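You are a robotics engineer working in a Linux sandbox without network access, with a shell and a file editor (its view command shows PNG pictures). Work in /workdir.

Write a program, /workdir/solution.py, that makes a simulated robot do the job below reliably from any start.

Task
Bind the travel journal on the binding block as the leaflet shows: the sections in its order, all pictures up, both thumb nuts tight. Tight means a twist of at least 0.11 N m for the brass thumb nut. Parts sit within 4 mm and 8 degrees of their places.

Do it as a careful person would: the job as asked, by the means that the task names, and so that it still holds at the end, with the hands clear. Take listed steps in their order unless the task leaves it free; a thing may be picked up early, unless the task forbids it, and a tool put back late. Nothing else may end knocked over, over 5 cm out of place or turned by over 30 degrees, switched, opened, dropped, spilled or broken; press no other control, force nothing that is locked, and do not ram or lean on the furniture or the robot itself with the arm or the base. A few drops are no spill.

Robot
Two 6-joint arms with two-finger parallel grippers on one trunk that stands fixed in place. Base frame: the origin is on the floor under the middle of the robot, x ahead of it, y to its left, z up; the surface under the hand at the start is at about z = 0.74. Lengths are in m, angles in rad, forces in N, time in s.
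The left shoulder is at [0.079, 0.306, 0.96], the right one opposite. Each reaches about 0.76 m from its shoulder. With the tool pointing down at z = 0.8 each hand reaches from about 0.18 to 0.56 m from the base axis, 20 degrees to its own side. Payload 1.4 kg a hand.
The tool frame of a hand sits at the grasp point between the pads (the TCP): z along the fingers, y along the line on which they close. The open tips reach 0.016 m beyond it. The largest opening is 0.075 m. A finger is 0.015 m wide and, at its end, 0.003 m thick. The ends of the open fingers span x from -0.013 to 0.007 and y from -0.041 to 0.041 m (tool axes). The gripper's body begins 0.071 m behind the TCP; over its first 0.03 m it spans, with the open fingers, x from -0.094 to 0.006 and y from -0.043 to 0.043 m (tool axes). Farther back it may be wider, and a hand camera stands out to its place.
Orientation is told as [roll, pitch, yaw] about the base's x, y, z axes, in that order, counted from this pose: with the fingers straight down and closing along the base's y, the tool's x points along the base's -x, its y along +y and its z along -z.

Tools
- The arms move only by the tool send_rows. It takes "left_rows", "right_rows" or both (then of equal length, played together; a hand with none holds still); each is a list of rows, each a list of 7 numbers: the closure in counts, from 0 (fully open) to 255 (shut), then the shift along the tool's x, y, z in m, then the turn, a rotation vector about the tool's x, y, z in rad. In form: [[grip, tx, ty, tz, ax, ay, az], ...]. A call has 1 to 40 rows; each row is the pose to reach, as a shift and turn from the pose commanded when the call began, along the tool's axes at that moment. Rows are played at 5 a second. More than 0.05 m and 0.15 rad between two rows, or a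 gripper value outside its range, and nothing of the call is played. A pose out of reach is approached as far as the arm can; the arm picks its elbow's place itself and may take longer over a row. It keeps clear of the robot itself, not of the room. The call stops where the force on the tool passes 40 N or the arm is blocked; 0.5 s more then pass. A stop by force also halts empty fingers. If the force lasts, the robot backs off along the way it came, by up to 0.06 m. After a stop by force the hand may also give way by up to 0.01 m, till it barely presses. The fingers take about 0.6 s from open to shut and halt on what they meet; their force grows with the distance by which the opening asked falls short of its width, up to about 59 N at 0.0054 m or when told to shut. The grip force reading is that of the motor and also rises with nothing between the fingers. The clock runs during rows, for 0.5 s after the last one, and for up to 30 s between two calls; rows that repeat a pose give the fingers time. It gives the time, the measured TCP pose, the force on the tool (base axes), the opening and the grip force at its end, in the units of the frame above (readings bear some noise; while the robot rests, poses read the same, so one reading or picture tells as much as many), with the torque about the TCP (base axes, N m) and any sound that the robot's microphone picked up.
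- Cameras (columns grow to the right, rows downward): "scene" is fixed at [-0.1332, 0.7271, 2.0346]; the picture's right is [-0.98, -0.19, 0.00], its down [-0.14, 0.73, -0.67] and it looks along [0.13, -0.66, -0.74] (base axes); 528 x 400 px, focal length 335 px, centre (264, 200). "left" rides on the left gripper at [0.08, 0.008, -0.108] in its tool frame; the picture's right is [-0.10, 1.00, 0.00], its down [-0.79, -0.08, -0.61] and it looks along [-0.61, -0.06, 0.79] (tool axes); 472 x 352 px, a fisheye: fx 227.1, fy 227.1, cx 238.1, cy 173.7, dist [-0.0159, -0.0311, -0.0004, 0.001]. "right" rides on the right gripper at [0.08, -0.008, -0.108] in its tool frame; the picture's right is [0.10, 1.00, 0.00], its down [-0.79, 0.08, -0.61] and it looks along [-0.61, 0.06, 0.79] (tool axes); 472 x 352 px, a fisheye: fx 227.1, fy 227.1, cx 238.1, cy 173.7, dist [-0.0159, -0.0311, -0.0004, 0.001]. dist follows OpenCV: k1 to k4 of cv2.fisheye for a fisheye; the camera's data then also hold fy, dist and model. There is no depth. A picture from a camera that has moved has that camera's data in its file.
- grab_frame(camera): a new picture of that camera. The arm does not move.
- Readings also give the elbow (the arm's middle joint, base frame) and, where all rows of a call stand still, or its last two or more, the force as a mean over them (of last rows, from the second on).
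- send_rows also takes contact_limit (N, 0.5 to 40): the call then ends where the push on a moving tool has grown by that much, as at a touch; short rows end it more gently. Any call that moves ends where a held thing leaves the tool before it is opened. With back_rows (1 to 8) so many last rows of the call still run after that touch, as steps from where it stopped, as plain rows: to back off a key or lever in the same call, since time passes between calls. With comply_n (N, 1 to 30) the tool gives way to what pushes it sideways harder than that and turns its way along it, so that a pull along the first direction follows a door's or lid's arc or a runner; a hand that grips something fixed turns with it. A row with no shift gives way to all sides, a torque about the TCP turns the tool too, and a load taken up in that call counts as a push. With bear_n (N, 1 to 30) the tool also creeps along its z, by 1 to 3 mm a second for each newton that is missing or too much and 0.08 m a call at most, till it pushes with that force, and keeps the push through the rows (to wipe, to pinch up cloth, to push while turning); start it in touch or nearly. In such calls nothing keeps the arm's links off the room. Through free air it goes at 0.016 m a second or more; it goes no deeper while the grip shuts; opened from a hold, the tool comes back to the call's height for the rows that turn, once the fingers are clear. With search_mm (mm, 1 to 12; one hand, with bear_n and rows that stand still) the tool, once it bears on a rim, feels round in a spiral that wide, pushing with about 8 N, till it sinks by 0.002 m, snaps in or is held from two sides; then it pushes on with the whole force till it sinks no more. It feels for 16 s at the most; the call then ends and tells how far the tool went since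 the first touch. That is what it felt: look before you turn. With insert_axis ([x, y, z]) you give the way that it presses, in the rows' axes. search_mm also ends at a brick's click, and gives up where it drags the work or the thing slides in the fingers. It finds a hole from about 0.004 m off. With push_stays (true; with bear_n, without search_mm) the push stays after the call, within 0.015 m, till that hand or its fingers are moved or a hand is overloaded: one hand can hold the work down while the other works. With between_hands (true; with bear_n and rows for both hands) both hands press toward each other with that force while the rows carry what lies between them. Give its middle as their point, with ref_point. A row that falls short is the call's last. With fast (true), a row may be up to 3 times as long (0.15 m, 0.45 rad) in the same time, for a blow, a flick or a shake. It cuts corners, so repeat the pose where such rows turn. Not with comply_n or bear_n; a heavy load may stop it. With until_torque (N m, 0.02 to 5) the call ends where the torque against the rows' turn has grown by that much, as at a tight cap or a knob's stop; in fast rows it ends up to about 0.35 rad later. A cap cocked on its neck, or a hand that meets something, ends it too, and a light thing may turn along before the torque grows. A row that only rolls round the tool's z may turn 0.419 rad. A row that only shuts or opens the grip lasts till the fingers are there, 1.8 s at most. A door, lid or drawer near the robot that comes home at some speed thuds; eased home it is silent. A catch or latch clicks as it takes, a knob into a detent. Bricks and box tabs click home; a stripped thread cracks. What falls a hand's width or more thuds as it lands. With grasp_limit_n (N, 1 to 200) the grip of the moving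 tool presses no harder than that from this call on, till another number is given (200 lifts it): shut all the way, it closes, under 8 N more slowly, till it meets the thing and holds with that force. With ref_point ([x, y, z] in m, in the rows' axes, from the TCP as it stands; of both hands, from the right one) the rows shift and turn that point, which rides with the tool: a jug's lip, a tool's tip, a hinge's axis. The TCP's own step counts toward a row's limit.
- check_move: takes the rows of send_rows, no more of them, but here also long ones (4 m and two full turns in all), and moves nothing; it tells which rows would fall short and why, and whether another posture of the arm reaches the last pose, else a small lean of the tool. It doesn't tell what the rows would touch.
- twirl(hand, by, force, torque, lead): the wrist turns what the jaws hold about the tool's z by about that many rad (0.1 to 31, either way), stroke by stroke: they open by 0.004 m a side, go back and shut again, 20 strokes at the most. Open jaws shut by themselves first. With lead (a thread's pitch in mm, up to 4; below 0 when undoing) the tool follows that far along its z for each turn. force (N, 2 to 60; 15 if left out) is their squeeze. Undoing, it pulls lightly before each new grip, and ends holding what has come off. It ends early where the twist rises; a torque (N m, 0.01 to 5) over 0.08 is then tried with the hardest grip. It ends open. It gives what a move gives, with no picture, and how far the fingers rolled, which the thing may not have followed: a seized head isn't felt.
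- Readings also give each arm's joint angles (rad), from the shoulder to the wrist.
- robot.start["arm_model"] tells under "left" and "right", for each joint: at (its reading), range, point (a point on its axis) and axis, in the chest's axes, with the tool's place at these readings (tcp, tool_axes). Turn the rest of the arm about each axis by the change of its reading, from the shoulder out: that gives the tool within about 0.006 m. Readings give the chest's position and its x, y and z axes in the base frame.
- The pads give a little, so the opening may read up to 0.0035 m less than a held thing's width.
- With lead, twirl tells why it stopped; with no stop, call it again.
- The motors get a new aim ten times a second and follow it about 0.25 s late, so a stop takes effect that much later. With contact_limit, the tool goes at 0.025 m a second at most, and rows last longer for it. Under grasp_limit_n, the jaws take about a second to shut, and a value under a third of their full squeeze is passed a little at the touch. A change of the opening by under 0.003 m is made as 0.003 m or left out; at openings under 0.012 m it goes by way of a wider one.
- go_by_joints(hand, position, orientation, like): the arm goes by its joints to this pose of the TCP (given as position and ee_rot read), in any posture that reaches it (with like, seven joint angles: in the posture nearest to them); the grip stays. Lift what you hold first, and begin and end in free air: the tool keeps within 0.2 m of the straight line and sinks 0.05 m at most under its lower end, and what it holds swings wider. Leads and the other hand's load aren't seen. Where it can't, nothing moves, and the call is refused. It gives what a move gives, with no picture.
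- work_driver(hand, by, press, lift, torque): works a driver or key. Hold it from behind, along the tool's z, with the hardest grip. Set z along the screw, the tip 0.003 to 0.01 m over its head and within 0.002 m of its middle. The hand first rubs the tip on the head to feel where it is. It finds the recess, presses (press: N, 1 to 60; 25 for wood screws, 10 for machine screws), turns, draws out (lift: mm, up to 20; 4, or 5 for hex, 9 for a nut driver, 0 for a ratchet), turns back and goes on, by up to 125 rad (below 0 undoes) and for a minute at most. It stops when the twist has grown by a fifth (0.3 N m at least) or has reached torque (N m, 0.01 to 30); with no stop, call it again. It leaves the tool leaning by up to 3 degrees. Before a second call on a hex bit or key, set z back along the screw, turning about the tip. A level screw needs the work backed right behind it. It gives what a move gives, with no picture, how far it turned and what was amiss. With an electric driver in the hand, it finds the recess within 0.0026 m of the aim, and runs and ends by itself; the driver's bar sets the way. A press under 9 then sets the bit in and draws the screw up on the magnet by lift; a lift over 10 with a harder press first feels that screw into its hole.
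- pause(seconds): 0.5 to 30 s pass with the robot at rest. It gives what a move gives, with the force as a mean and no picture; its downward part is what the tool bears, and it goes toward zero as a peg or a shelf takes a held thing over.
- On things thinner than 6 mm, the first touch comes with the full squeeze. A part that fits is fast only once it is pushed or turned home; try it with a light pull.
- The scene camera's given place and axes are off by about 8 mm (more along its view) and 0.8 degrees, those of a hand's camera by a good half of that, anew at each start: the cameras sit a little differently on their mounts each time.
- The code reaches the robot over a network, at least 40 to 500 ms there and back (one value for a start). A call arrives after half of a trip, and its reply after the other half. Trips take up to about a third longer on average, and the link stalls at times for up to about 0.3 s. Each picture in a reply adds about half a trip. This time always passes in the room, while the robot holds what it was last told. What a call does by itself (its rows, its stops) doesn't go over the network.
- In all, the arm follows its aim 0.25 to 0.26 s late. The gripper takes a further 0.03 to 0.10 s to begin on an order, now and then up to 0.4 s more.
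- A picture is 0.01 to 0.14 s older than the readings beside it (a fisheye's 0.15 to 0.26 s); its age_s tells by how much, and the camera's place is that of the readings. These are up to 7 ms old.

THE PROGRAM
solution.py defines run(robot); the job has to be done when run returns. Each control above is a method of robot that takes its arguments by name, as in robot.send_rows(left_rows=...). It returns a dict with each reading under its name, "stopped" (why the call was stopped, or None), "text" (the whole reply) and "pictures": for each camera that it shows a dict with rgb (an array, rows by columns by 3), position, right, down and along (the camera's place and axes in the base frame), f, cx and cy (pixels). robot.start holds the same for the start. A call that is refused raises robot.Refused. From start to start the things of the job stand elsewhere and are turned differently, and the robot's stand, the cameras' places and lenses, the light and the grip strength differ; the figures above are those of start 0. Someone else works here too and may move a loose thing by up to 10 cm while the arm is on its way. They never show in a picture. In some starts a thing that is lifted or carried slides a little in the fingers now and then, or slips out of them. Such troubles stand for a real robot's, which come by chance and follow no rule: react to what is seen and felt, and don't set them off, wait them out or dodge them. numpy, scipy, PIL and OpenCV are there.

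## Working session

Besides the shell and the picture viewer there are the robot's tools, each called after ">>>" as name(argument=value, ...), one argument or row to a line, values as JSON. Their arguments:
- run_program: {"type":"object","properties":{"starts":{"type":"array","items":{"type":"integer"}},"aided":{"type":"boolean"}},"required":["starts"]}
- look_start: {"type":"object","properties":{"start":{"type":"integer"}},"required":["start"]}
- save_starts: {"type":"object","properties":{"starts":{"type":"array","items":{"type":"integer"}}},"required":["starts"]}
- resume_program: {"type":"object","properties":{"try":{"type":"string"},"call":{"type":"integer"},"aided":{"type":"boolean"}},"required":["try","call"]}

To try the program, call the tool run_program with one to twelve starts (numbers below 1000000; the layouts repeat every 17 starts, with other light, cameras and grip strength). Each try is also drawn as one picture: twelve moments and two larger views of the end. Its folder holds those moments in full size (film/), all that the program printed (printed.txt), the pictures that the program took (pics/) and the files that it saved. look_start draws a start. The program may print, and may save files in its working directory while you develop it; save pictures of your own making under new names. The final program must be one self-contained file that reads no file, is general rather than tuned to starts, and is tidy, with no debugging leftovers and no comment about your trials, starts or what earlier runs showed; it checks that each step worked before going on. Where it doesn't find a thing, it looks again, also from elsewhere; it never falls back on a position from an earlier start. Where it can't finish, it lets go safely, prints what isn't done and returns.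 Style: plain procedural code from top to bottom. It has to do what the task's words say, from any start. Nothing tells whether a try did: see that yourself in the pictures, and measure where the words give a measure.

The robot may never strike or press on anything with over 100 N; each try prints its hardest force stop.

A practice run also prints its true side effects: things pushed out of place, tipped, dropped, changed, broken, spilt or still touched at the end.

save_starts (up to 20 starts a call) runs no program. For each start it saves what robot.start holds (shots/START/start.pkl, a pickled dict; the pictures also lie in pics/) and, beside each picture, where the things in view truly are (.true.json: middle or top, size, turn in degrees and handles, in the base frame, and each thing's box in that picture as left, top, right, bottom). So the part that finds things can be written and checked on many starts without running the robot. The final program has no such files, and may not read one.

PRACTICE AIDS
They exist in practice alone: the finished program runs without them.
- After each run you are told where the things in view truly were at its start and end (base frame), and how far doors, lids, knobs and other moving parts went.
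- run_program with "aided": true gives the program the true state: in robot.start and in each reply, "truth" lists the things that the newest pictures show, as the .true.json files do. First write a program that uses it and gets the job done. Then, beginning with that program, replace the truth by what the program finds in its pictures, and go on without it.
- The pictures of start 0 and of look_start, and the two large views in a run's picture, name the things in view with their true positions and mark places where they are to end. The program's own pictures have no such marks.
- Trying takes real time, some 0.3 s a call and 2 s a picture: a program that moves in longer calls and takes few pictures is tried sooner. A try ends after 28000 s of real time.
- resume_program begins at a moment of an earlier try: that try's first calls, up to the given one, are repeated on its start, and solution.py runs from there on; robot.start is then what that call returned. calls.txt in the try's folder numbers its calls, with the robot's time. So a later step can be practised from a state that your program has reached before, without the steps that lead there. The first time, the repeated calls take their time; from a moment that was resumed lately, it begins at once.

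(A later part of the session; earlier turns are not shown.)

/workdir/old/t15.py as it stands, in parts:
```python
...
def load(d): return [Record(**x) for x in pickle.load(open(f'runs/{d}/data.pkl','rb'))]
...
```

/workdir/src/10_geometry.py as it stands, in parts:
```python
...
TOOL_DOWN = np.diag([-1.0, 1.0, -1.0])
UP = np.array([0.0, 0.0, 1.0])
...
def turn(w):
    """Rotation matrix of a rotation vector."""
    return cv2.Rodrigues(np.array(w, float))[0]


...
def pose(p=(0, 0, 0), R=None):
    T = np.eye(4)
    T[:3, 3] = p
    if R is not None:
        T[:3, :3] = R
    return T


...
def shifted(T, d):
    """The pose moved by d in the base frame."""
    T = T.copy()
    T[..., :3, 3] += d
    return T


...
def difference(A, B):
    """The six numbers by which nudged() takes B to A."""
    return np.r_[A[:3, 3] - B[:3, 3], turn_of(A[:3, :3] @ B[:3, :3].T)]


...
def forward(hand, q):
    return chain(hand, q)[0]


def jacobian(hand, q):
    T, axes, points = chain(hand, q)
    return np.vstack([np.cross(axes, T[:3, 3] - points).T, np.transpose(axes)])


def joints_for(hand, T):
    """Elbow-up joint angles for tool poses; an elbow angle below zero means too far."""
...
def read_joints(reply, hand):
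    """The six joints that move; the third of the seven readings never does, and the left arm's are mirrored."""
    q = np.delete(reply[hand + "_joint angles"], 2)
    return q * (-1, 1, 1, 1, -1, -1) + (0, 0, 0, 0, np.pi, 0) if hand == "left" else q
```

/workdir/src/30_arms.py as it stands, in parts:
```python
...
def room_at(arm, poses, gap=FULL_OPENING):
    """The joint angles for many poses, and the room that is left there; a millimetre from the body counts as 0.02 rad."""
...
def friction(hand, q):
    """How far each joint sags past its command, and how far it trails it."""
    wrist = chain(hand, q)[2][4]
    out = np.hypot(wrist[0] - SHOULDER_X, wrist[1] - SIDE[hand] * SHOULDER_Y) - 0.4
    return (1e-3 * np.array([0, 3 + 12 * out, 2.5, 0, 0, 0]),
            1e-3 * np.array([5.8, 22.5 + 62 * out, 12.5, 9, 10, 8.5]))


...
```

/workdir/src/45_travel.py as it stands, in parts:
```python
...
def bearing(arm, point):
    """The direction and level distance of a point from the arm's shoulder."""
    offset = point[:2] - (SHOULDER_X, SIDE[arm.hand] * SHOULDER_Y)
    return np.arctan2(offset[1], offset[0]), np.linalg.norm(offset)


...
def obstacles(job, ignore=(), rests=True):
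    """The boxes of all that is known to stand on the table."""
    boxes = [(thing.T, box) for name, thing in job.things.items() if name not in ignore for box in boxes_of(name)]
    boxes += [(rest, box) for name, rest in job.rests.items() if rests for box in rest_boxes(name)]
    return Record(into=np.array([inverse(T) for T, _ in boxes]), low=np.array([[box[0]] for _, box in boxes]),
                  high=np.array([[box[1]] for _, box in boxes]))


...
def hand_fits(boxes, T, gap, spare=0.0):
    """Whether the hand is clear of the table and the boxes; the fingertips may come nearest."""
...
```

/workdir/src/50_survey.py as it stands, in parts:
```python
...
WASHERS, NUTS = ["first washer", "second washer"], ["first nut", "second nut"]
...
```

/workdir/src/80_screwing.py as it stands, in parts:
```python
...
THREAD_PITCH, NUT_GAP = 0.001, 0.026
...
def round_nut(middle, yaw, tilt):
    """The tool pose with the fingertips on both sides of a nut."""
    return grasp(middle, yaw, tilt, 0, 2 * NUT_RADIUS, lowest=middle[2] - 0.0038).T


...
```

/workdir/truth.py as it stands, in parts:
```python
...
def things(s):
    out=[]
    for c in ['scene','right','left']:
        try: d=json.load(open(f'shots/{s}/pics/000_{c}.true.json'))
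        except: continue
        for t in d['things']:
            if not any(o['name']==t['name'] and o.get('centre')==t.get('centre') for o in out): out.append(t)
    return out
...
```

```bash
cd /workdir && cat src/45_travel.py && cat src/10_geometry.py | sed -n 60,156p && cat t45.py && cat st.sh
```

```text
# ---------------------------------------------------------------- getting about

TRAVEL_Z = 0.855


def along_lines(corners, step):
    return np.vstack([np.linspace(a, b, 2 + int(np.linalg.norm(np.subtract(b, a)) / step))
                      for a, b in zip(corners[:-1], corners[1:])])


FINGER_HULL = along_lines(np.vstack([FINGER_OUTLINE, FINGER_ROOT, FINGER_OUTLINE[:1], FINGER_OUTLINE[-1:]]), 0.007)
BODY_HULL = np.vstack([patch(-0.1, 0.006, -0.044, 0.044, 0.015) + (0, 0, -0.069),
                       patch(0.088, 0.088, -0.022, 0.022, 0.015) + (0, 0, -0.1),
                       patch(0.105, 0.105, -0.022, 0.022, 0.015) + (0, 0, -0.118)])


def hand_points(opening):
    """Points on the hull of the fingers, the gripper and its camera, in the tool's frame."""
    finger = FINGER_HULL + (0, opening / 2, 0)
    return np.vstack([finger, finger * (1, -1, 1), BODY_HULL])


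def load_points(arm):
    points = hand_points(arm.opening)
    return points if arm.held is None else np.vstack([points, apply(arm.held.T, arm.held.points)])


def within_reach(arm, T):
    """The pose drawn toward the shoulder as far as the elbow needs, or away from the robot's body."""
    for _ in range(60):
        q = joints_at(arm, T)
        if q[2] < JOINT_LOW[2]:
            T = shifted(T, -0.002 * np.array([np.cos(q[0]), np.sin(q[0]), 0]))
        elif T[0, 3] < 0.35 and body_room(arm, q, max(arm.gap, arm.opening)) < -0.002:
            T = shifted(T, (0.002, 0, 0))
        else:
            break
    return T


def raised(arm, T):
    """The pose lifted till the hand and its load are above all things."""
    return within_reach(arm, shifted(T, UP * max(TRAVEL_Z - apply(T, load_points(arm))[:, 2].min(), 0)))


def travel(job, arm, goal, rest=2):
    """Goes up, across by the joints and down again; the other arm makes way first."""
    other = job.arms[HANDS[1 - HANDS.index(arm.hand)]]
    if SIDE[arm.hand] * goal[1, 3] < 0.4 and SIDE[other.hand] * tool_of(other)[1, 3] < 0.3:
        park(job, other)
    pace = 0.2 if arm.held is None else 0.14
    start = tool_of(arm)
    first, last = raised(arm, start), raised(arm, goal)
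    q0, q1 = joints_at(arm, first), joints_at(arm, last)
    if joint_room(joints_at(arm, goal)) < -0.06:
        raise RuntimeError("a pose is out of the %s arm's reach" % arm.hand)
    length = max(1.15 * np.linalg.norm(difference(last, first)[:3]), 0.33 * np.abs(q1 - q0).max(),
                 0.33 * np.linalg.norm(difference(last, first)[3:]), 1e-6)
    path = straight_path(arm, start, first, 0.6 * pace) if first[2, 3] - start[2, 3] > 0.002 else []
    path += [joints_at(arm, raised(arm, tool_at(arm, q0 + share * (q1 - q0)))) for share in eased(length, pace / 5)]
    path += straight_path(arm, last, goal, 0.5 * pace) if last[2, 3] - goal[2, 3] > 0.002 else []
    follow(job, arm, path, rest)


def hand_pose(x, y, z, yaw=0.0, pitch=0.0, roll=0.0):
    """A tool pose turned by yaw and then leant about the base's x and y."""
    return pose((x, y, z), turn((roll, pitch, 0)) @ turn((0, 0, yaw)) @ TOOL_DOWN)


def park(job, arm):
    side = SIDE[arm.hand]
    travel(job, arm, hand_pose(0.24, 0.45 * side, 0.93, 0.6 * side), rest=0)


def hand_turn(yaw, tilt, roll=0.0):
    """A tool turned by yaw; tilt then lowers the camera's side and roll one finger."""
    return turn((0, 0, yaw)) @ turn((roll, 0, 0)) @ turn((0, -tilt, 0)) @ TOOL_DOWN


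def bearing(arm, point):
    """The direction and level distance of a point from the arm's shoulder."""
    offset = point[:2] - (SHOULDER_X, SIDE[arm.hand] * SHOULDER_Y)
    return np.arctan2(offset[1], offset[0]), np.linalg.norm(offset)


# ---------------------------------------------------------------- keeping clear of things

TABLE_CELL = 0.003
TABLE_POINTS = np.stack(np.meshgrid(*[np.arange(a, b, TABLE_CELL) for a, b in WORK_AREA.T], [TABLE_Z], indexing="ij"), -1)[:, :, 0]
TABLE_PAINT = np.array([106, 114, 89.5])
LIKE_TABLE = like_paint(TABLE_PAINT, 0.5, 1.5, 0.05)


def rest_boxes(name):
    """The floor and the two rails under a plate's first place; the sections' rests join up to racks."""
    half, foot = 0.044 if name in SECTION_PAINTS else 0.035, TABLE_Z - REST_Z
    return [((-0.062, -half, foot), (0.062, half, TRAY_Z - REST_Z)),
            ((-0.059, -half, foot), (-0.047, half, 0)), ((0.047, -half, foot), (0.059, half, 0))]


def obstacles(job, ignore=(), rests=True):
    """The boxes of all that is known to stand on the table."""
    boxes = [(thing.T, box) for name, thing in job.things.items() if name not in ignore for box in boxes_of(name)]
    boxes += [(rest, box) for name, rest in job.rests.items() if rests for box in rest_boxes(name)]
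    return Record(into=np.array([inverse(T) for T, _ in boxes]), low=np.array([[box[0]] for _, box in boxes]),
                  high=np.array([[box[1]] for _, box in boxes]))


def clearance(boxes, points):
    """How far each point is from the nearest box."""
    local = apply(boxes.into, points)
    outside = np.maximum(boxes.low - local, local - boxes.high)
    return (np.linalg.norm(np.maximum(outside, 0), axis=2) + np.minimum(outside.max(2), 0)).min(0)


def hand_fits(boxes, T, gap, spare=0.0):
    """Whether the hand is clear of the table and the boxes; the fingertips may come nearest."""
    local = hand_points(gap)
    points = apply(T, local)
    needed = spare + np.interp(local[:, 2], (-0.06, -0.02, 0.012), (0.008, 0.004, 0.0002))
    low = points[:, 2] < TRAVEL_Z + spare
    return bool((points[:, 2] - TABLE_Z > needed).all() and (clearance(boxes, points[low]) > needed[low]).all())


def note_bare_table(job, view):
    """Adds a view's votes on where the table is bare; a vote against counts less, as a thing hides more than its foot."""
    pixels = project(view, TABLE_POINTS)
    colours = sample(cv2.blur(view.image, (2, 2)), pixels)
    shown = (np.linalg.norm(TABLE_POINTS - view.T[:3, 3], axis=-1) < 0.42) & (sample(view.clear, pixels) > 0.99)
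    hues = colours[..., ::2] / (colours[..., 1:2] + 0.01)
    likely = shown & (LIKE_TABLE(colours) > 0.2)
    if likely.sum() > 500:
        likely &= np.linalg.norm(hues - np.median(hues[likely], 0), axis=-1) < 0.07
        job.bare += np.where(likely, 1, -0.6) * shown


def is_bare(job, points):
    """Whether bare table was seen under each point."""
    cells = np.round((points[..., :2] - WORK_AREA[0]) / TABLE_CELL).astype(int)
    cells = np.clip(cells, 0, np.array(job.bare.shape) - 1)
    return job.bare[cells[..., 0], cells[..., 1]] > 0


def look_at(job, point, away, swing=0.0):
    """A picture with the point in front of a camera, at least this far beyond the fingers."""
    options = []
    for arm in job.arms.values():
        views = [(pose(point - R @ (0.006, 0, gap), R), 1.2 * abs(tilt) + 0.8 * abs(yaw - swing) + 12 * (gap - away))
                 for yaw in np.linspace(-1.5, 1.5, 9) for tilt in (-0.2, 0, 0.2, 0.4, 0.6)
                 for R in [hand_turn(bearing(arm, point)[0] + yaw, tilt)] for gap in away + np.arange(0, 0.3, 0.025)]
        poses = np.array([T for T, _ in views])
        joints, rooms = room_at(arm, poses)
        rays = apply(poses, arm.mount[None, :3, 3])[:, 0] - point
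        hidden = point[0] + rays[:, 0] * (BEAM_TOP - point[2]) / rays[:, 2] < BEAM_FRONT + 0.02
        costs = bearing(arm, point)[1] + 50 * np.maximum(0.08 - rooms, 0) + 5 * hidden + 3 * np.maximum(-SIDE[arm.hand] * joints[:, 0] - 0.7, 0)
        options += [(cost + more, arm, T) for (T, cost), more, room in zip(views, costs, rooms) if room > -0.04]
    boxes = obstacles(job)
    for _, arm, T in sorted(options, key=lambda option: option[0]):
        if apply(T, hand_points(FULL_OPENING))[:, 2].min() > TABLE_Z + 0.035 and hand_fits(boxes, T, FULL_OPENING, 0.015):
            arm.gap = FULL_OPENING
            travel(job, arm, T)
            view = look(job, arm)
            note_bare_table(job, view)
            return view
    raise RuntimeError("there is no room to look")

def inverse(T):
    return pose(-T[:3, :3].T @ T[:3, 3], T[:3, :3].T)


def apply(T, points):
    """Points moved by a pose, or by each of many poses."""
    points = np.asarray(points, float)
    shift = T[..., :3, 3] if points.ndim == 1 or T.ndim == 2 else T[..., None, :3, 3]
    return points @ np.swapaxes(T[..., :3, :3], -1, -2) + shift


def shifted(T, d):
    """The pose moved by d in the base frame."""
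    T = T.copy()
    T[..., :3, 3] += d
    return T


def nudged(T, d):
    """The pose moved by d[:3] and turned by d[3:] about its own origin, in the outer frame's axes."""
    return pose(T[:3, 3] + d[:3], turn(d[3:]) @ T[:3, :3])


def difference(A, B):
    """The six numbers by which nudged() takes B to A."""
    return np.r_[A[:3, 3] - B[:3, 3], turn_of(A[:3, :3] @ B[:3, :3].T)]


def between(A, B, share):
    return nudged(A, share * difference(B, A))


def distance(A, B):
    """Level distance between two poses."""
    return np.linalg.norm(A[:2, 3] - B[:2, 3])


def about(axis, angles):
    """Rotation matrices about one of the three axes."""
    R = np.tile(np.eye(3), np.shape(angles) + (1, 1))
    i, j = (axis + 1) % 3, (axis + 2) % 3
    R[..., i, i] = R[..., j, j] = np.cos(angles)
    R[..., j, i], R[..., i, j] = np.sin(angles), -np.sin(angles)
    return R


def chain(hand, q):
    """Tool poses for joint angles, and each joint's axis and a point on it."""
    R = about(2, q[..., 0])
    base = np.array([SHOULDER_X, SIDE[hand] * SHOULDER_Y, SHOULDER_Z])
    across = R[..., 1]
    shoulder = base + R[..., 0] * SHOULDER_OUT
    R = R @ about(1, q[..., 1])
    elbow = shoulder + R[..., 2] * UPPER_ARM
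    R = R @ about(1, q[..., 2] - np.pi / 2)
    wrist = elbow + R @ (FOREARM, 0, FOREARM_RISE)
    R = R @ about(1, q[..., 3] - np.pi / 2)
    centre = wrist - R[..., 2] * WRIST_DROP
    swing = -R[..., 0]
    R = R @ about(0, np.pi / 2 - q[..., 4]) @ about(2, -q[..., 5]) @ TOOL_DOWN
    T = np.tile(np.eye(4), q.shape[:-1] + (1, 1))
    T[..., :3, :3], T[..., :3, 3] = R, centre + R @ WRIST_TO_TCP
    return T, [UP, across, across, across, swing, R[..., 2]], [base, shoulder, elbow, wrist, centre, centre]


def forward(hand, q):
    return chain(hand, q)[0]


def jacobian(hand, q):
    T, axes, points = chain(hand, q)
    return np.vstack([np.cross(axes, T[:3, 3] - points).T, np.transpose(axes)])


def joints_for(hand, T):
    """Elbow-up joint angles for tool poses; an elbow angle below zero means too far."""
    centre = apply(T, -WRIST_TO_TCP) - (SHOULDER_X, SIDE[hand] * SHOULDER_Y, SHOULDER_Z)
    q1 = np.arctan2(centre[..., 1], centre[..., 0])
    c, s, R = np.cos(q1)[..., None], np.sin(q1)[..., None], T[..., :3, :3] @ TOOL_DOWN
    ahead, aside = c * R[..., 0, :] + s * R[..., 1, :], c * R[..., 1, :] - s * R[..., 0, :]
    pitch = np.arctan2(ahead[..., 2], R[..., 2, 2])
    out = np.hypot(centre[..., 0], centre[..., 1]) - SHOULDER_OUT + WRIST_DROP * np.sin(pitch)
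    up = centre[..., 2] + WRIST_DROP * np.cos(pitch)
    fore = np.hypot(FOREARM, FOREARM_RISE)
    cosine = (out ** 2 + up ** 2 - UPPER_ARM ** 2 - fore ** 2) / (2 * UPPER_ARM * fore)
    bend = np.arccos(np.clip(cosine, -1, 1))
    q2 = np.arctan2(out, up) - np.arctan2(fore * np.sin(bend), UPPER_ARM + fore * np.cos(bend))
    q3 = bend + np.arctan2(FOREARM_RISE, FOREARM) - 10 * np.maximum(cosine - 1, 0)
    return np.stack([q1, q2, q3, wrap(pitch - q2 - q3 + np.pi), np.arccos(np.clip(-aside[..., 2], -1, 1)),
                     -np.arctan2(aside[..., 0], aside[..., 1])], -1)


def read_joints(reply, hand):
    """The six joints that move; the third of the seven readings never does, and the left arm's are mirrored."""
    q = np.delete(reply[hand + "_joint angles"], 2)
    return q * (-1, 1, 1, 1, -1, -1) + (0, 0, 0, 0, np.pi, 0) if hand == "left" else q
# t45.py RUN hand a b : measured joints, commanded joints, pad
from dv import *
run,hand,a,b=sys.argv[1],sys.argv[2],int(sys.argv[3]),int(sys.argv[4])
n,job=pickle.load(open(f'runs/{run}/ck_end.pkl','rb')); arm=job.arms[hand]
D=pickle.load(open(f'runs/{run}/dev.pkl','rb')); cmd=None
for n,name,k,r in D['log']:
    if n==0: continue
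    if name=='go_by_joints' and k['hand']==hand: cmd=pose(k['position'],Rotation.from_euler('xyz',k['orientation']).as_matrix()@TOOL_DOWN)
    if name=='send_rows' and hand+'_rows' in k:
        row=k[hand+'_rows'][-1]; cmd=cmd@pose(row[1:4],turn(row[4:]))
        if a<=n<=b:
            q=read_joints(r,hand); qc=joints_for(hand,cmd)
            extra=[l for l in r['text'].splitlines() if 'row' in l]
            print(n,len(k[hand+'_rows']),'pad',np.round(apply(tool_at(arm,q),PAD_POINT)*1e3,1),'q',np.round(q*1e3).astype(int),'cmd-q',np.round((qc-q)*1e3).astype(int),np.round(r[hand+'_contact_force']).astype(int),'%.1f'%(r[hand+'_opening']*1e3),extra[0][:80] if extra else '')
# st.sh RUN fromstep tostep : condensed trace between checkpoints
f=runs/$1/trace.txt
n=$(grep -n "checkpoint $2\$" $f | cut -d: -f1); m=$(grep -n "checkpoint $3\$" $f | cut -d: -f1); [ -z "$m" ] && m='$'
sed -n "${n},${m}p" $f | grep -v "fit_outline\|settle\|look_at_block${4:+\\|$4}" | cut -c1-125 | awk '/swing/ {s=s" "$NF; next} {if (s!="") print "   swing:" s; s=""; print}'
```

```bash
cd /workdir && grep "!!\|STOPPED" runs/032_start7/trace.txt | cut -c1-150 | tail -20; grep -n "checkpoint 1[6-9]\|checkpoint 2" runs/032_start7/trace.txt; sed -n 1,59p src/10_geometry.py | grep -n "JOINT_\|ARM\|WRIST"
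```

```text
 505   1292  !! put_washer: the first washer could not be taken
 686   1804  !! put_washer: the first washer could not be taken
 875   2314  !! grip_nut: the fingers missed the first nut
 886   2335  !! grip_nut: the fingers missed the first nut
 897   2356  !! grip_nut: the fingers missed the first nut
 929   2440  !! grip_nut: the fingers missed the first nut
1017   2691  !! grip_nut: the fingers missed the first nut
1158   3024  !! grip_nut: the fingers missed the first nut
76: 101    248 ## checkpoint 2
776: 865   2291 ## checkpoint 16
945:1044   2751 ## checkpoint 17
1023:1149   3005 ## checkpoint 18
1049:1173   3052 ## checkpoint 19
1066:1189   3084 ## checkpoint 20
1078:1201   3114 ## checkpoint 21
1081:1205   3124 ## checkpoint 22
18:JOINT_LOW = np.array([-1.2, -1.4, 0.55, -1.49, 0.2, -2.02])
19:JOINT_HIGH = np.array([1.2, 2.0, 2.9, 1.49, 2.94, 2.02])
21:UPPER_ARM, FOREARM, FOREARM_RISE, WRIST_DROP = 0.264, 0.245, 0.06, 0.074
22:WRIST_TO_TCP = np.array([0.044, 0.0, 0.1662])
```

```bash
cd /workdir && python t45.py 032_start7 left 868 900; awk '$1>=866 && $1<=880' runs/032_start7/trace.txt | cut -c1-170
```

```text
869 20 pad [536.5  89.2 848.5] q [ -452  1108   600  1339  1240 -1302] cmd-q [  7  12  33 -28 -12  -7] [0 1 0] 26.8 
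871 11 pad [541.3  85.5 838.2] q [ -454  1105   648  1272  1241 -1302] cmd-q [  2 -42  61 -39  -1   0] [ 3 -1  1] 26.8 
873 3 pad [538.5  88.2 825.1] q [ -454  1157   597  1309  1234 -1302] cmd-q [  0  -9  48 -22 -17   0] [-3  1  0] 26.8 
874 3 pad [543.8  86.6 841.9] q [ -457  1154   538  1344  1220 -1302] cmd-q [  3 -39  56 -30 -10   0] [-1  2 -1] 26.8 
875 6 pad [548.1  84.1 854.5] q [ -457  1155   487  1368  1222 -1302] cmd-q [  0  -5  48 -24  -2   0] [-2  0  0] 0.0 
878 20 pad [485.4  29.9 894.6] q [-559  723 1150  866 1596  -17] cmd-q [ -3 -38  26 -24   9  12] [ 3 -3  1] 74.8 
880 20 pad [535.8  88.2 848. ] q [ -454  1114   590  1347  1241 -1304] cmd-q [  9   6  44 -37 -13  -5] [-2  1  1] 27.2 
882 11 pad [538.9  85.5 833.1] q [ -456  1112   654  1271  1241 -1300] cmd-q [  2 -47  51 -37 -13   9] [ 4 -2  0] 27.2 
884 3 pad [539.1  87.5 826.4] q [ -457  1126   654  1267  1227 -1302] cmd-q [  1  20  -3   4 -15   2] [-5  2  0] 27.2 
885 3 pad [541.1  87.2 833.6] q [ -457  1122   634  1281  1224 -1302] cmd-q [  0 -35  17  -1 -17   0] [ 4 -2  0] 27.2 
886 6 pad [542.3  85.4 843. ] q [ -459  1124   593  1311  1224 -1302] cmd-q [  2  -6  38 -30   0   0] [ 2 -1  0] 3.2 
889 20 pad [486.2  30.1 895.1] q [-559  721 1152  862 1592  -19] cmd-q [ -3 -36  24 -20  13  14] [ 3 -3  0] 74.8 
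891 20 pad [537.7  87.4 849.6] q [ -454  1119   574  1351  1240 -1306] cmd-q [  9   0  62 -42 -12  -3] [0 0 1] 26.8 
893 12 pad [538.9  85.6 831.1] q [ -456  1108   670  1258  1240 -1302] cmd-q [  2 -46  42 -27 -12  11] [ 4 -3  0] 26.8 
895 3 pad [541.7  86.3 826.4] q [ -457  1143   621  1279  1227 -1302] cmd-q [  1  -5  46 -21 -18   0] [-3  2  0] 26.8 
896 3 pad [542.1  88.  837.1] q [ -457  1140   585  1316  1217 -1302] cmd-q [  0 -37  33 -15 -17   0] [-1  0 -1] 26.8 
897 6 pad [545.6  86.5 844.3] q [ -456  1141   555  1328  1219 -1302] cmd-q [ -1  -5  27 -12  -2   0] [-3  0  0] 0.0 
900 20 pad [485.5  30.7 894.1] q [-559  719 1159  859 1592  -16] cmd-q [ -3 -34  17 -17  14  11] [ 3 -2  0] 75.2 
 868   2302   fit_outline  -> fit s0.98 v0.56 m0.00 <512.5 19.1 769.9 y-96.0 l0.5>
 868   2302   fit_outline  -> fit s0.99 v0.56 m0.00 <512.3 18.9 770.0 y-95.9 l0.3>
 868   2302   see block 0.15 -> <512.3 18.9 770.0 y-95.9 l0.0>
 868   2302  plan_strokes  -> L t21 -1.74..0.84
 870   2307  fit_small  -> fit s0.82 v1.00 m0.82 <537.9 87.8 825.9 y-96.1 l0.1>
 872   2310  fit_outline  -> fit s0.86 v0.92 m0.00 <539.1 89.1 826.0 y-32.0 l0.0>
 874   2312  settle  -> 12.78
 875   2314  shut -> 0.0
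 875   2314  !! grip_nut: the fingers missed the first nut
 875   2314 free_hands 
 877   2318 tighten first nut
 877   2318  find_block 
 879   2322   fit_outline  -> fit s0.98 v0.57 m0.00 <511.5 16.7 770.0 y-96.1 l1.5>
 879   2322   fit_outline  -> fit s0.98 v0.57 m0.00 <511.3 16.7 770.7 y-96.2 l0.4>
 879   2322   see block 0.15 -> <511.3 16.7 770.7 y-96.2 l0.0>
 879   2322  plan_strokes  -> L t21 -1.74..0.84
```

```bash
cd /workdir && cat > t46.py <<'E'
# t46.py RUN hand : windowed mean of cmd-q (elbow, wrist) and the implied reach offset
from dv import *
run,hand=sys.argv[1],sys.argv[2]
D=pickle.load(open(f'runs/{run}/dev.pkl','rb')); cmd=None; rows=[]
for n,name,k,r in D['log']:
    if n==0: continue
    if name=='go_by_joints' and k['hand']==hand:
        cmd=pose(k['position'],Rotation.from_euler('xyz',k['orientation']).as_matrix()@TOOL_DOWN); print('pin',n,'q3',round(read_joints(r,hand)[2],2))
    if name=='send_rows' and hand+'_rows' in k and cmd is not None:
        row=k[hand+'_rows'][-1]; cmd=cmd@pose(row[1:4],turn(row[4:]))
        q=read_joints(r,hand); qc=joints_for(hand,cmd)
        rows.append(np.r_[n,q[2],qc-q])
rows=np.array(rows)
for part in np.array_split(rows,max(len(rows)//40,1)):
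    lever=0.258*np.sin((part[:,1]-0.24)/2)
    print('%4d-%4d'%(part[0,0],part[-1,0]),'q3 %.2f'%part[:,1].mean(),np.round(part[:,2:].mean(0)*1e3).astype(int),'reach by q3 %.2f by q4 %.2f'%((lever*part[:,4]).mean()*1e3,-2*(lever*part[:,5]).mean()*1e3))
E
python t46.py 032_start7 left; python t46.py 032_start7 right;  python t46.py 032_start10 left
```

```text
pin 1 q3 1.8
   3-  99 q3 1.17 [ 0 -1  1 -5  3  1] reach by q3 0.12 by q4 1.12
 100- 156 q3 1.27 [ 1  1  4 -7  3  1] reach by q3 0.47 by q4 1.70
 157- 260 q3 1.20 [ 0 -1  2 -4  3  0] reach by q3 0.38 by q4 1.16
 262- 389 q3 1.54 [  1   7   6 -13   0  -1] reach by q3 0.95 by q4 3.97
 390- 470 q3 1.59 [  1  13   4 -13   0   1] reach by q3 0.75 by q4 4.23
 471- 565 q3 1.46 [  1  12   8 -15  -3   1] reach by q3 1.24 by q4 4.67
 566- 630 q3 1.68 [  1   7  12 -16  -5   0] reach by q3 1.86 by q4 5.32
 632- 695 q3 1.67 [  2  14  10 -19  -2   0] reach by q3 1.62 by q4 6.35
 701- 802 q3 1.44 [  3   4   9 -14  -1   2] reach by q3 1.28 by q4 4.16
 803- 889 q3 1.07 [  3  -6  19 -16  -3   2] reach by q3 1.55 by q4 2.97
 891- 947 q3 0.65 [  1  -6  25 -14  -5   1] reach by q3 1.19 by q4 1.38
 948- 995 q3 0.66 [ 1  6 11 -6 -5  1] reach by q3 0.56 by q4 0.55
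 996-1045 q3 0.73 [  2  -6  14 -10  -1   6] reach by q3 0.90 by q4 1.39
1047-1093 q3 0.96 [  2 -22  20  -5  -2   1] reach by q3 1.72 by q4 0.90
1095-1140 q3 0.97 [  2 -24  18  -4  -2   1] reach by q3 1.60 by q4 0.67
1141-1204 q3 0.90 [  3 -11  25 -23  -1  10] reach by q3 1.67 by q4 3.34
pin 2 q3 1.61
   5- 239 q3 1.25 [-1  5  0 -4 -1  1] reach by q3 0.16 by q4 0.97
 240- 316 q3 1.24 [ 0  0 -2 -5 -2  0] reach by q3 0.03 by q4 1.46
 318- 434 q3 1.74 [-1  4  5 -4 -1  0] reach by q3 0.85 by q4 1.31
 445- 584 q3 1.87 [-2  8  7 -7  1  0] reach by q3 1.34 by q4 2.56
 586- 757 q3 1.69 [-2  4  7 -4  0 -2] reach by q3 1.24 by q4 1.30
 776-1205 q3 1.45 [-1  6  3 -5  0  0] reach by q3 0.54 by q4 1.70
pin 1 q3 1.51
   3- 104 q3 1.24 [ 1  2  2 -3  0  0] reach by q3 0.26 by q4 0.73
 105- 163 q3 1.38 [ 1  3  5 -5  2  0] reach by q3 0.60 by q4 1.33
 165- 271 q3 1.18 [ 1  0  3 -6 -1  0] reach by q3 0.45 by q4 1.45
 272- 330 q3 0.99 [ 0  1  3 -6  3  0] reach by q3 0.36 by q4 1.21
 331- 439 q3 1.45 [  1   2   5 -10   3  -1] reach by q3 0.62 by q4 3.20
 441- 520 q3 1.29 [ 1  7  9 -9  1  0] reach by q3 1.12 by q4 2.48
 522- 570 q3 0.97 [  0 -18   7   2   1   0] reach by q3 0.61 by q4 -0.29
 571- 617 q3 0.98 [ -1 -18   5   2   1   1] reach by q3 0.46 by q4 -0.33
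 618- 666 q3 1.23 [ -1 -15   7  -8   3   4] reach by q3 0.80 by q4 1.84
 667- 713 q3 1.30 [ -1 -22   8  -8   3   1] reach by q3 0.88 by q4 1.81
 714- 766 q3 1.20 [ 1  1  0 -5  2  6] reach by q3 0.04 by q4 1.22
```

```bash
cd /workdir && cat > t47.py <<'E'
# t47.py RUN hand : the robot's joint targets as implied by the force readings, against my tracked command
from dv import *
run,hand=sys.argv[1],sys.argv[2]
D=pickle.load(open(f'runs/{run}/dev.pkl','rb')); cmd=None; N=[];TAU=[];E=[];Q=[];C=[];pins=[]
for n,name,k,r in D['log']:
    if n==0: continue
    if name=='go_by_joints' and k['hand']==hand:
        cmd=pose(k['position'],Rotation.from_euler('xyz',k['orientation']).as_matrix()@TOOL_DOWN); pins.append(n)
    if name=='send_rows' and hand+'_rows' in k and cmd is not None:
        row=k[hand+'_rows'][-1]; cmd=cmd@pose(row[1:4],turn(row[4:]))
        q=read_joints(r,hand); qc=joints_for(hand,cmd)
        N.append(n);Q.append(q);E.append(qc-q);C.append(cmd);TAU.append(jacobian(hand,q).T@np.r_[r[hand+'_contact_force'],r[hand+'_ft_torque']])
N,TAU,E,Q,C=map(np.array,(N,TAU,E,Q,C))
m=(N<200)&(Q[:,2]>1.0)
kp=np.array([np.polyfit(E[m,i],TAU[m,i],1) for i in range(6)])
print('pins',pins,'kp',np.round(kp[:,0],1),'c',np.round(kp[:,1],2),'res mrad',np.round([1e3*np.std(TAU[m,i]/kp[i,0]-E[m,i]) for i in range(6)],1))
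tgt=Q+(TAU-kp[:,1])/kp[:,0]
dev=np.array([difference(forward(hand,t),c) for t,c in zip(tgt,C)])
loc=np.array([np.r_[c[:3,:3].T@d[:3],c[:3,:3].T@d[3:]] for c,d in zip(C,dev)])
for idx in np.array_split(np.arange(len(N)),max(len(N)//50,1)):
    print('%4d-%4d'%(N[idx[0]],N[idx[-1]]),'base',np.round(np.median(dev[idx],0)*1e3,1),'tool',np.round(np.median(loc[idx],0)*1e3,1))
E
python t47.py 032_start7 left; python t47.py 032_start10 left; python t47.py 032_start11 left
```

```text
pins [1] kp [-10.9 -10.9 -26.   -1.7  -1.1  -1.2] c [-0.02 -0.02  0.08  0.03  0.01 -0.01] res mrad [ 20.1  32.1  12.9 180.8  79.7  36.5]
   3- 113 base [-3.8 -1.1  5.3 -0.8 17.1  5.2] tool [  2.6  -1.1 -10.    9.5   8.    4.6]
 114- 181 base [-2.6 -0.8  4.6 -9.6 -1.1  3. ] tool [-2.7 -1.8 -4.8  6.8 -6.2 -5. ]
 183- 367 base [-16.9   4.   -1.   30.3  69.    4.6] tool [ 12.2  -5.5   0.   23.1  46.9 -15.2]
 369- 465 base [-11.1 -21.7  -2.9 -92.2  14.9   3.4] tool [12.9 -4.8 -2.  16.4 47.5 -1.9]
 467- 574 base [   3.5  -28.3    1.5 -118.9  -12.7    4.8] tool [  7.9  -6.7   0.1  12.6  18.1 -11.8]
 576- 651 base [ -6.2 -15.6  -2.5 -58.   36.6   3.7] tool [ 13.   -0.5  -0.5 -21.5  42.7  -7.4]
 652- 761 base [ 15.9 -10.9  -1.6 -62.5 -64.6  13.2] tool [ -9.8   6.8   1.1 -46.6 -86.9  -0.6]
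 762- 873 base [ 10.  -21.3  10.7 -98.1 -44.9  13.1] tool [ -6.8  -0.9 -11.5  -4.9   5.1 -14.9]
 874- 948 base [  42.1  -33.8   34.  -126.8 -206.4   16.6] tool [-18.6 -36.7 -39.4 141.5 -26.5 -74. ]
 949-1008 base [ 105.3  -48.    68.3 -224.6 -498.8   33.5] tool [ -37.3  -77.6  -64.3  318.7  -49.5 -179.7]
1009-1071 base [-23.3  -6.1  12.6   1.5  93.1   7.8] tool [ 18.1   0.8 -21.9  -6.1  94.3 -15. ]
1072-1128 base [-93.3  30.1  11.9 161.8 417.4   8.2] tool [ 25.4 -26.2 -15.8  70.6 134.9 -40.2]
1130-1204 base [  35.6  -27.    28.4 -135.2 -195.2   -1.7] tool [ 15.  -58.4 -36.8 207.8  88.8 -43.5]
pins [1] kp [-12.9  -8.8 -19.7   2.9  -3.2  -3.1] c [-0.05 -0.03  0.02  0.01  0.02  0.  ] res mrad [ 15.6  36.7  18.4 108.7  28.2  16.2]
   3- 118 base [-0.1 -0.4  0.4  3.5 -7.1  4.6] tool [-2.6 -1.9 -1.4 -6.6 -6.4  0.5]
 120- 209 base [ -6.2  -3.9   1.6 -12.1  19.3  -5.5] tool [ -4.5  -4.   -1.5  13.5 -11.3   5.3]
 210- 309 base [ 0.2  0.7 -0.1 -4.9 -0.3 -2.4] tool [-3.4  0.5  0.2  2.4 -4.7  1.7]
 311- 411 base [-8.1  2.  -4.3  4.7 23.6 -3. ] tool [-3.9  0.9  2.2  1.8 -3.1  4.6]
 412- 526 base [-9.4  3.8 -0.1 11.5 43.2 -0. ] tool [ -1.2   1.    0.3  -6.2 -13.2   0.9]
 527- 584 base [  40.3   -7.7  -13.9  -26.4 -154.6   -0. ] tool [ -6.8   9.5  14.7 -23.1  -5.6  -0.1]
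 586- 644 base [  4.2  -5.    3.2  -7.4 -35.4  -2.9] tool [ -3.1  13.   -2.5 -47.   -4.5   6.9]
 645- 703 base [ 15.8  -7.8 -13.3 -29.3 -64.5   1. ] tool [ -0.3   3.9  13.7 -14.    8.5  -1.1]
 704- 766 base [-4.4 -3.6  8.4 -4.6 16.3 -0.2] tool [  2.7   6.6 -10.3 -21.4   1.1   0.8]
pins [1, 311, 566] kp [-17.8  -8.1 -24.1  -2.    0.5  -1.5] c [-0.03 -0.03  0.04 -0.01  0.   -0.  ] res mrad [  9.1  34.9  13.3 144.2 197.3  28.7]
   3- 149 base [  6.9  -7.6   4.2 -40.4 -25.5   4.5] tool [  7.1   1.   -6.4 -17.5  30.6   0.8]
 150- 257 base [ 3.2 -0.5  3.5  2.9 -8.1 -4.4] tool [  1.7   4.4  -5.4 -35.8  23.6   3.7]
 258- 657 base [  -0.9  -20.6    9.  -121.6   -1.8   -1.6] tool [-5.4  0.6 -9.2 -6.3 18.8 -1.4]
 659- 717 base [-21.4  25.6  -2.9  88.  121.9  12.1] tool [ -4.4 -10.9  -0.9  27.2 -46.3 -13.5]
 718- 777 base [-19.6  36.   -1.9 199.9  19.4  -2.1] tool [ -9.4 -13.4  -0.8  60.4 -56.2   4.4]
 778- 836 base [-46.   43.   -5.2 175.7 175.2  -4.9] tool [-12.6   4.6   2.7 -26.  -65.   15.7]
 837- 900 base [  7.2   3.5   6.1  49.9 -31.8   3.3] tool [ -7.  -26.8  -7.9 112.9 -66.7   0.4]
```

```bash
cd /workdir && cat > t47.py <<'E'
# t47.py RUN hand : where the arm came to rest beyond friction, against my tracked command (drift of the command)
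from dv import *
run,hand=sys.argv[1],sys.argv[2]
D=pickle.load(open(f'runs/{run}/dev.pkl','rb')); cmd=None; N=[];dev=[];pins=[];RES=[]
for n,name,k,r in D['log']:
    if n==0: continue
    if name=='go_by_joints' and k['hand']==hand:
        cmd=pose(k['position'],Rotation.from_euler('xyz',k['orientation']).as_matrix()@TOOL_DOWN); pins.append(n)
    if name=='send_rows' and hand+'_rows' in k and cmd is not None:
        P=np.array([cmd]+[cmd@pose(row[1:4],turn(row[4:])) for row in k[hand+'_rows']]); cmd=P[-1]
        q=read_joints(r,hand); QC=joints_for(hand,P)
        if len(P)<12 or q[2]<0.9: continue
        sag,band=friction(hand,q)
        x=QC[0].copy()
        for c in QC: x=np.clip(x,c+sag-band,c+sag+band)
        res=q-x
        N.append(n);RES.append(res);dev.append(np.r_[jacobian(hand,q)@res])
N,dev,RES=map(np.array,(N,dev,RES))
print('pins',pins)
for idx in np.array_split(np.arange(len(N)),max(len(N)//25,1)):
    print('%4d-%4d'%(N[idx[0]],N[idx[-1]]),'joints',np.round(np.median(RES[idx],0)*1e3).astype(int),'base',np.round(np.median(dev[idx],0)*1e3,1))
E
python t47.py 032_start7 left; python t47.py 032_start10 left; python t47.py 032_start11 left;  python t47.py 032_start7 right
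```

```text
pins [1]
   3- 151 joints [-1  0 -2  5 -1 -1] base [-0.2  0.4 -0.   1.8  2.6  1.2]
 153- 367 joints [-2  1 -2  5  0 -1] base [-0.3  0.  -0.2  3.5  3.  -1.5]
 369- 483 joints [-2  0 -5  9  1 -2] base [-1.3 -0.5  0.9  3.8  5.1 -1.4]
 490- 617 joints [ -5   3 -11  12   0  -3] base [-0.5 -0.9  1.3  1.3  3.6 -1.3]
 619- 721 joints [ -5   1 -13  11   0  -2] base [-1.4 -1.6  1.4  2.3  6.4 -2.3]
 722- 867 joints [-5  3 -8  9  1 -3] base [-1.1 -1.8  0.5  0.7  5.1 -1.9]
 878-1192 joints [ -1   7 -19  14  -3  -6] base [ 0.5 -0.8  0.8  3.8  3.3  3.1]
pins [1]
   3- 131 joints [-1  0 -1  3  0  1] base [-0.4 -0.4  0.3  0.9  2.3 -2.1]
 137- 288 joints [-1  1 -3  2 -1  0] base [ 0.  -0.1  0.1  1.9  0.5 -0.9]
 290- 459 joints [ 0  2 -4  5 -2  1] base [ 0.   0.2 -0.4  1.7  2.2 -2.2]
 463- 607 joints [ 0  3 -8  7  1  2] base [ 0.4  0.2  0.3  0.6  2.1 -0.8]
 610- 681 joints [  1   5 -11   5   0   1] base [ 0.8  0.3  0.5  1.  -0.6 -0.1]
 682- 766 joints [ 0  3 -8  4  0  1] base [ 0.6  0.2  0.4  0.1  0.3 -0.7]
pins [1, 311, 566]
   3- 159 joints [ 1  1 -1  3  0  0] base [-0.2 -0.   0.3  0.3  1.6 -0.8]
 161- 359 joints [ 0  0 -2  2  0  0] base [-0.2 -0.1  0.1  0.5  1.   1.2]
 361- 682 joints [ 0  1  1 -1 -1 -2] base [ 0.  -0.4 -0.1 -0.9  0.3 -0.7]
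 683- 743 joints [ 0  2 -3  1 -1 -2] base [ 0.5  0.2 -0.2 -0.1  0.4  1.8]
 744- 810 joints [ 0  1  1 -2 -2 -1] base [ 0.2  0.2 -0.2  0.7 -1.1  1.7]
 812- 900 joints [ 0 -1  2 -3  0  0] base [-0.3  0.2 -0.3  0.  -0.3 -0.7]
pins [2]
   5- 314 joints [ 0  0 -2  3  0 -1] base [-0.4 -0.2  0.1 -2.6  0.3  0.9]
 318- 445 joints [ 1 -1 -1  3  3  1] base [-0.9  0.4  0.5 -2.2  0.9  0.7]
 447- 571 joints [ 3  0 -2  2  2  2] base [-0.6  1.1  0.5 -1.9  1.3  1.7]
 584- 741 joints [ 4  1 -4  2 -1  3] base [-1.1  0.9  0.6 -0.6  3.1  0.8]
 743-1205 joints [ 1 -1 -2  2  0  1] base [-0.   0.2  0.7 -0.4 -1.5  0.2]
```

```bash
cd /workdir
cat > t48.py <<'E'
from dv import *
for run in sys.argv[1:]:
    n,job=pickle.load(open(f'runs/{run}/ck_16.pkl','rb'))
    for name in NUTS:
        middle=job.things[name].T[:3,3]; boxes=obstacles(job,[name]+WASHERS)
        print(run,name,np.round(middle,3))
        for arm in job.arms.values():
            yaws = bearing(arm, middle)[0] + np.arange(-2.4, 2.41, 0.06)
            for tilt in np.radians((0, 7, 14, 21, 28, 35)):
                poses = np.array([round_nut(middle - 0.004 * UP, yaw, tilt) for yaw in yaws])
                joints, room = room_at(arm, poses, NUT_GAP)
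                able = (room > 0.03) & (room_at(arm, shifted(poses, 0.028 * UP), NUT_GAP)[1] > -0.04)
                able &= [fits and hand_fits(boxes, T, NUT_GAP, 0.001) for fits, T in zip(able, poses)]
                r=[0.06*(able&(joints[:,2]>b)).sum() for b in (0.7,0.8,0.9)]
                if r[0]>0.7: print('   ',arm.hand,round(np.degrees(tilt)),np.round(r,2),'max bend %.2f'%joints[able,2].max())
E
python t48.py 032_start7 031_start0 031_start2; grep -h go_by -A1 runs/032_start11/calls.txt | cut -c1-100 | head -12
```

```text
032_start7 first nut [0.54 0.09 0.83]
    left 14 [1.86 0.66 0.  ] max bend 0.81
    left 21 [2.64 2.34 2.04] max bend 1.14
    left 28 [2.76 2.58 2.4 ] max bend 1.39
    left 35 [2.82 2.7  2.58] max bend 1.59
    right 35 [1.14 1.02 0.66] max bend 0.96
032_start7 second nut [0.5  0.09 0.83]
    left 0 [2.1  1.74 1.32] max bend 1.17
    left 7 [4.08 4.08 2.34] max bend 1.05
    left 14 [3.96 3.96 3.96] max bend 1.16
    left 21 [3.72 3.72 3.36] max bend 1.40
    left 28 [3.42 3.42 3.18] max bend 1.60
    left 35 [3.3  3.3  3.12] max bend 1.78
    right 28 [1.14 0.78 0.  ] max bend 0.88
    right 35 [1.74 1.62 1.44] max bend 1.19
031_start0 first nut [0.54 0.05 0.83]
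    left 21 [0.9 0.  0. ] max bend 0.78
    left 28 [1.92 1.74 1.5 ] max bend 1.13
    left 35 [2.22 2.1  1.98] max bend 1.37
    right 35 [1.14 0.96 0.6 ] max bend 0.96
031_start0 second nut [0.51 0.05 0.83]
    left 14 [1.62 0.   0.  ] max bend 0.79
    left 21 [2.58 2.28 1.92] max bend 1.13
    left 28 [2.76 2.58 2.4 ] max bend 1.38
    left 35 [2.76 2.64 2.52] max bend 1.59
    right 28 [1.26 0.96 0.42] max bend 0.92
    right 35 [1.86 1.74 1.5 ] max bend 1.21
031_start2 first nut [0.53 0.09 0.83]
    left 21 [1.86 1.5  1.02] max bend 0.98
    left 28 [2.34 2.22 1.98] max bend 1.27
    left 35 [2.46 2.4  2.22] max bend 1.50
    right 35 [1.02 0.72 0.  ] max bend 0.89
031_start2 second nut [0.5  0.09 0.83]
    left 0 [1.14 0.9  0.54] max bend 1.02
    left 7 [1.74 0.66 0.  ] max bend 0.85
    left 14 [3.24 2.88 2.04] max bend 1.01
    left 21 [3.18 3.   2.7 ] max bend 1.29
    left 28 [3.06 2.94 2.82] max bend 1.51
    left 35 [3.06 2.94 2.82] max bend 1.70
    right 28 [0.78 0.06 0.  ] max bend 0.80
    right 35 [1.62 1.5  1.26] max bend 1.14
1 0.8 s go_by_joints
2 1.6 s go_by_joints
3 5.4 s send_rows
--
311 753.6 s go_by_joints
312 754.4 s go_by_joints
313 756.0 s pause
--
566 1331.0 s go_by_joints
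567 1331.8 s go_by_joints
568 1333.4 s pause
```

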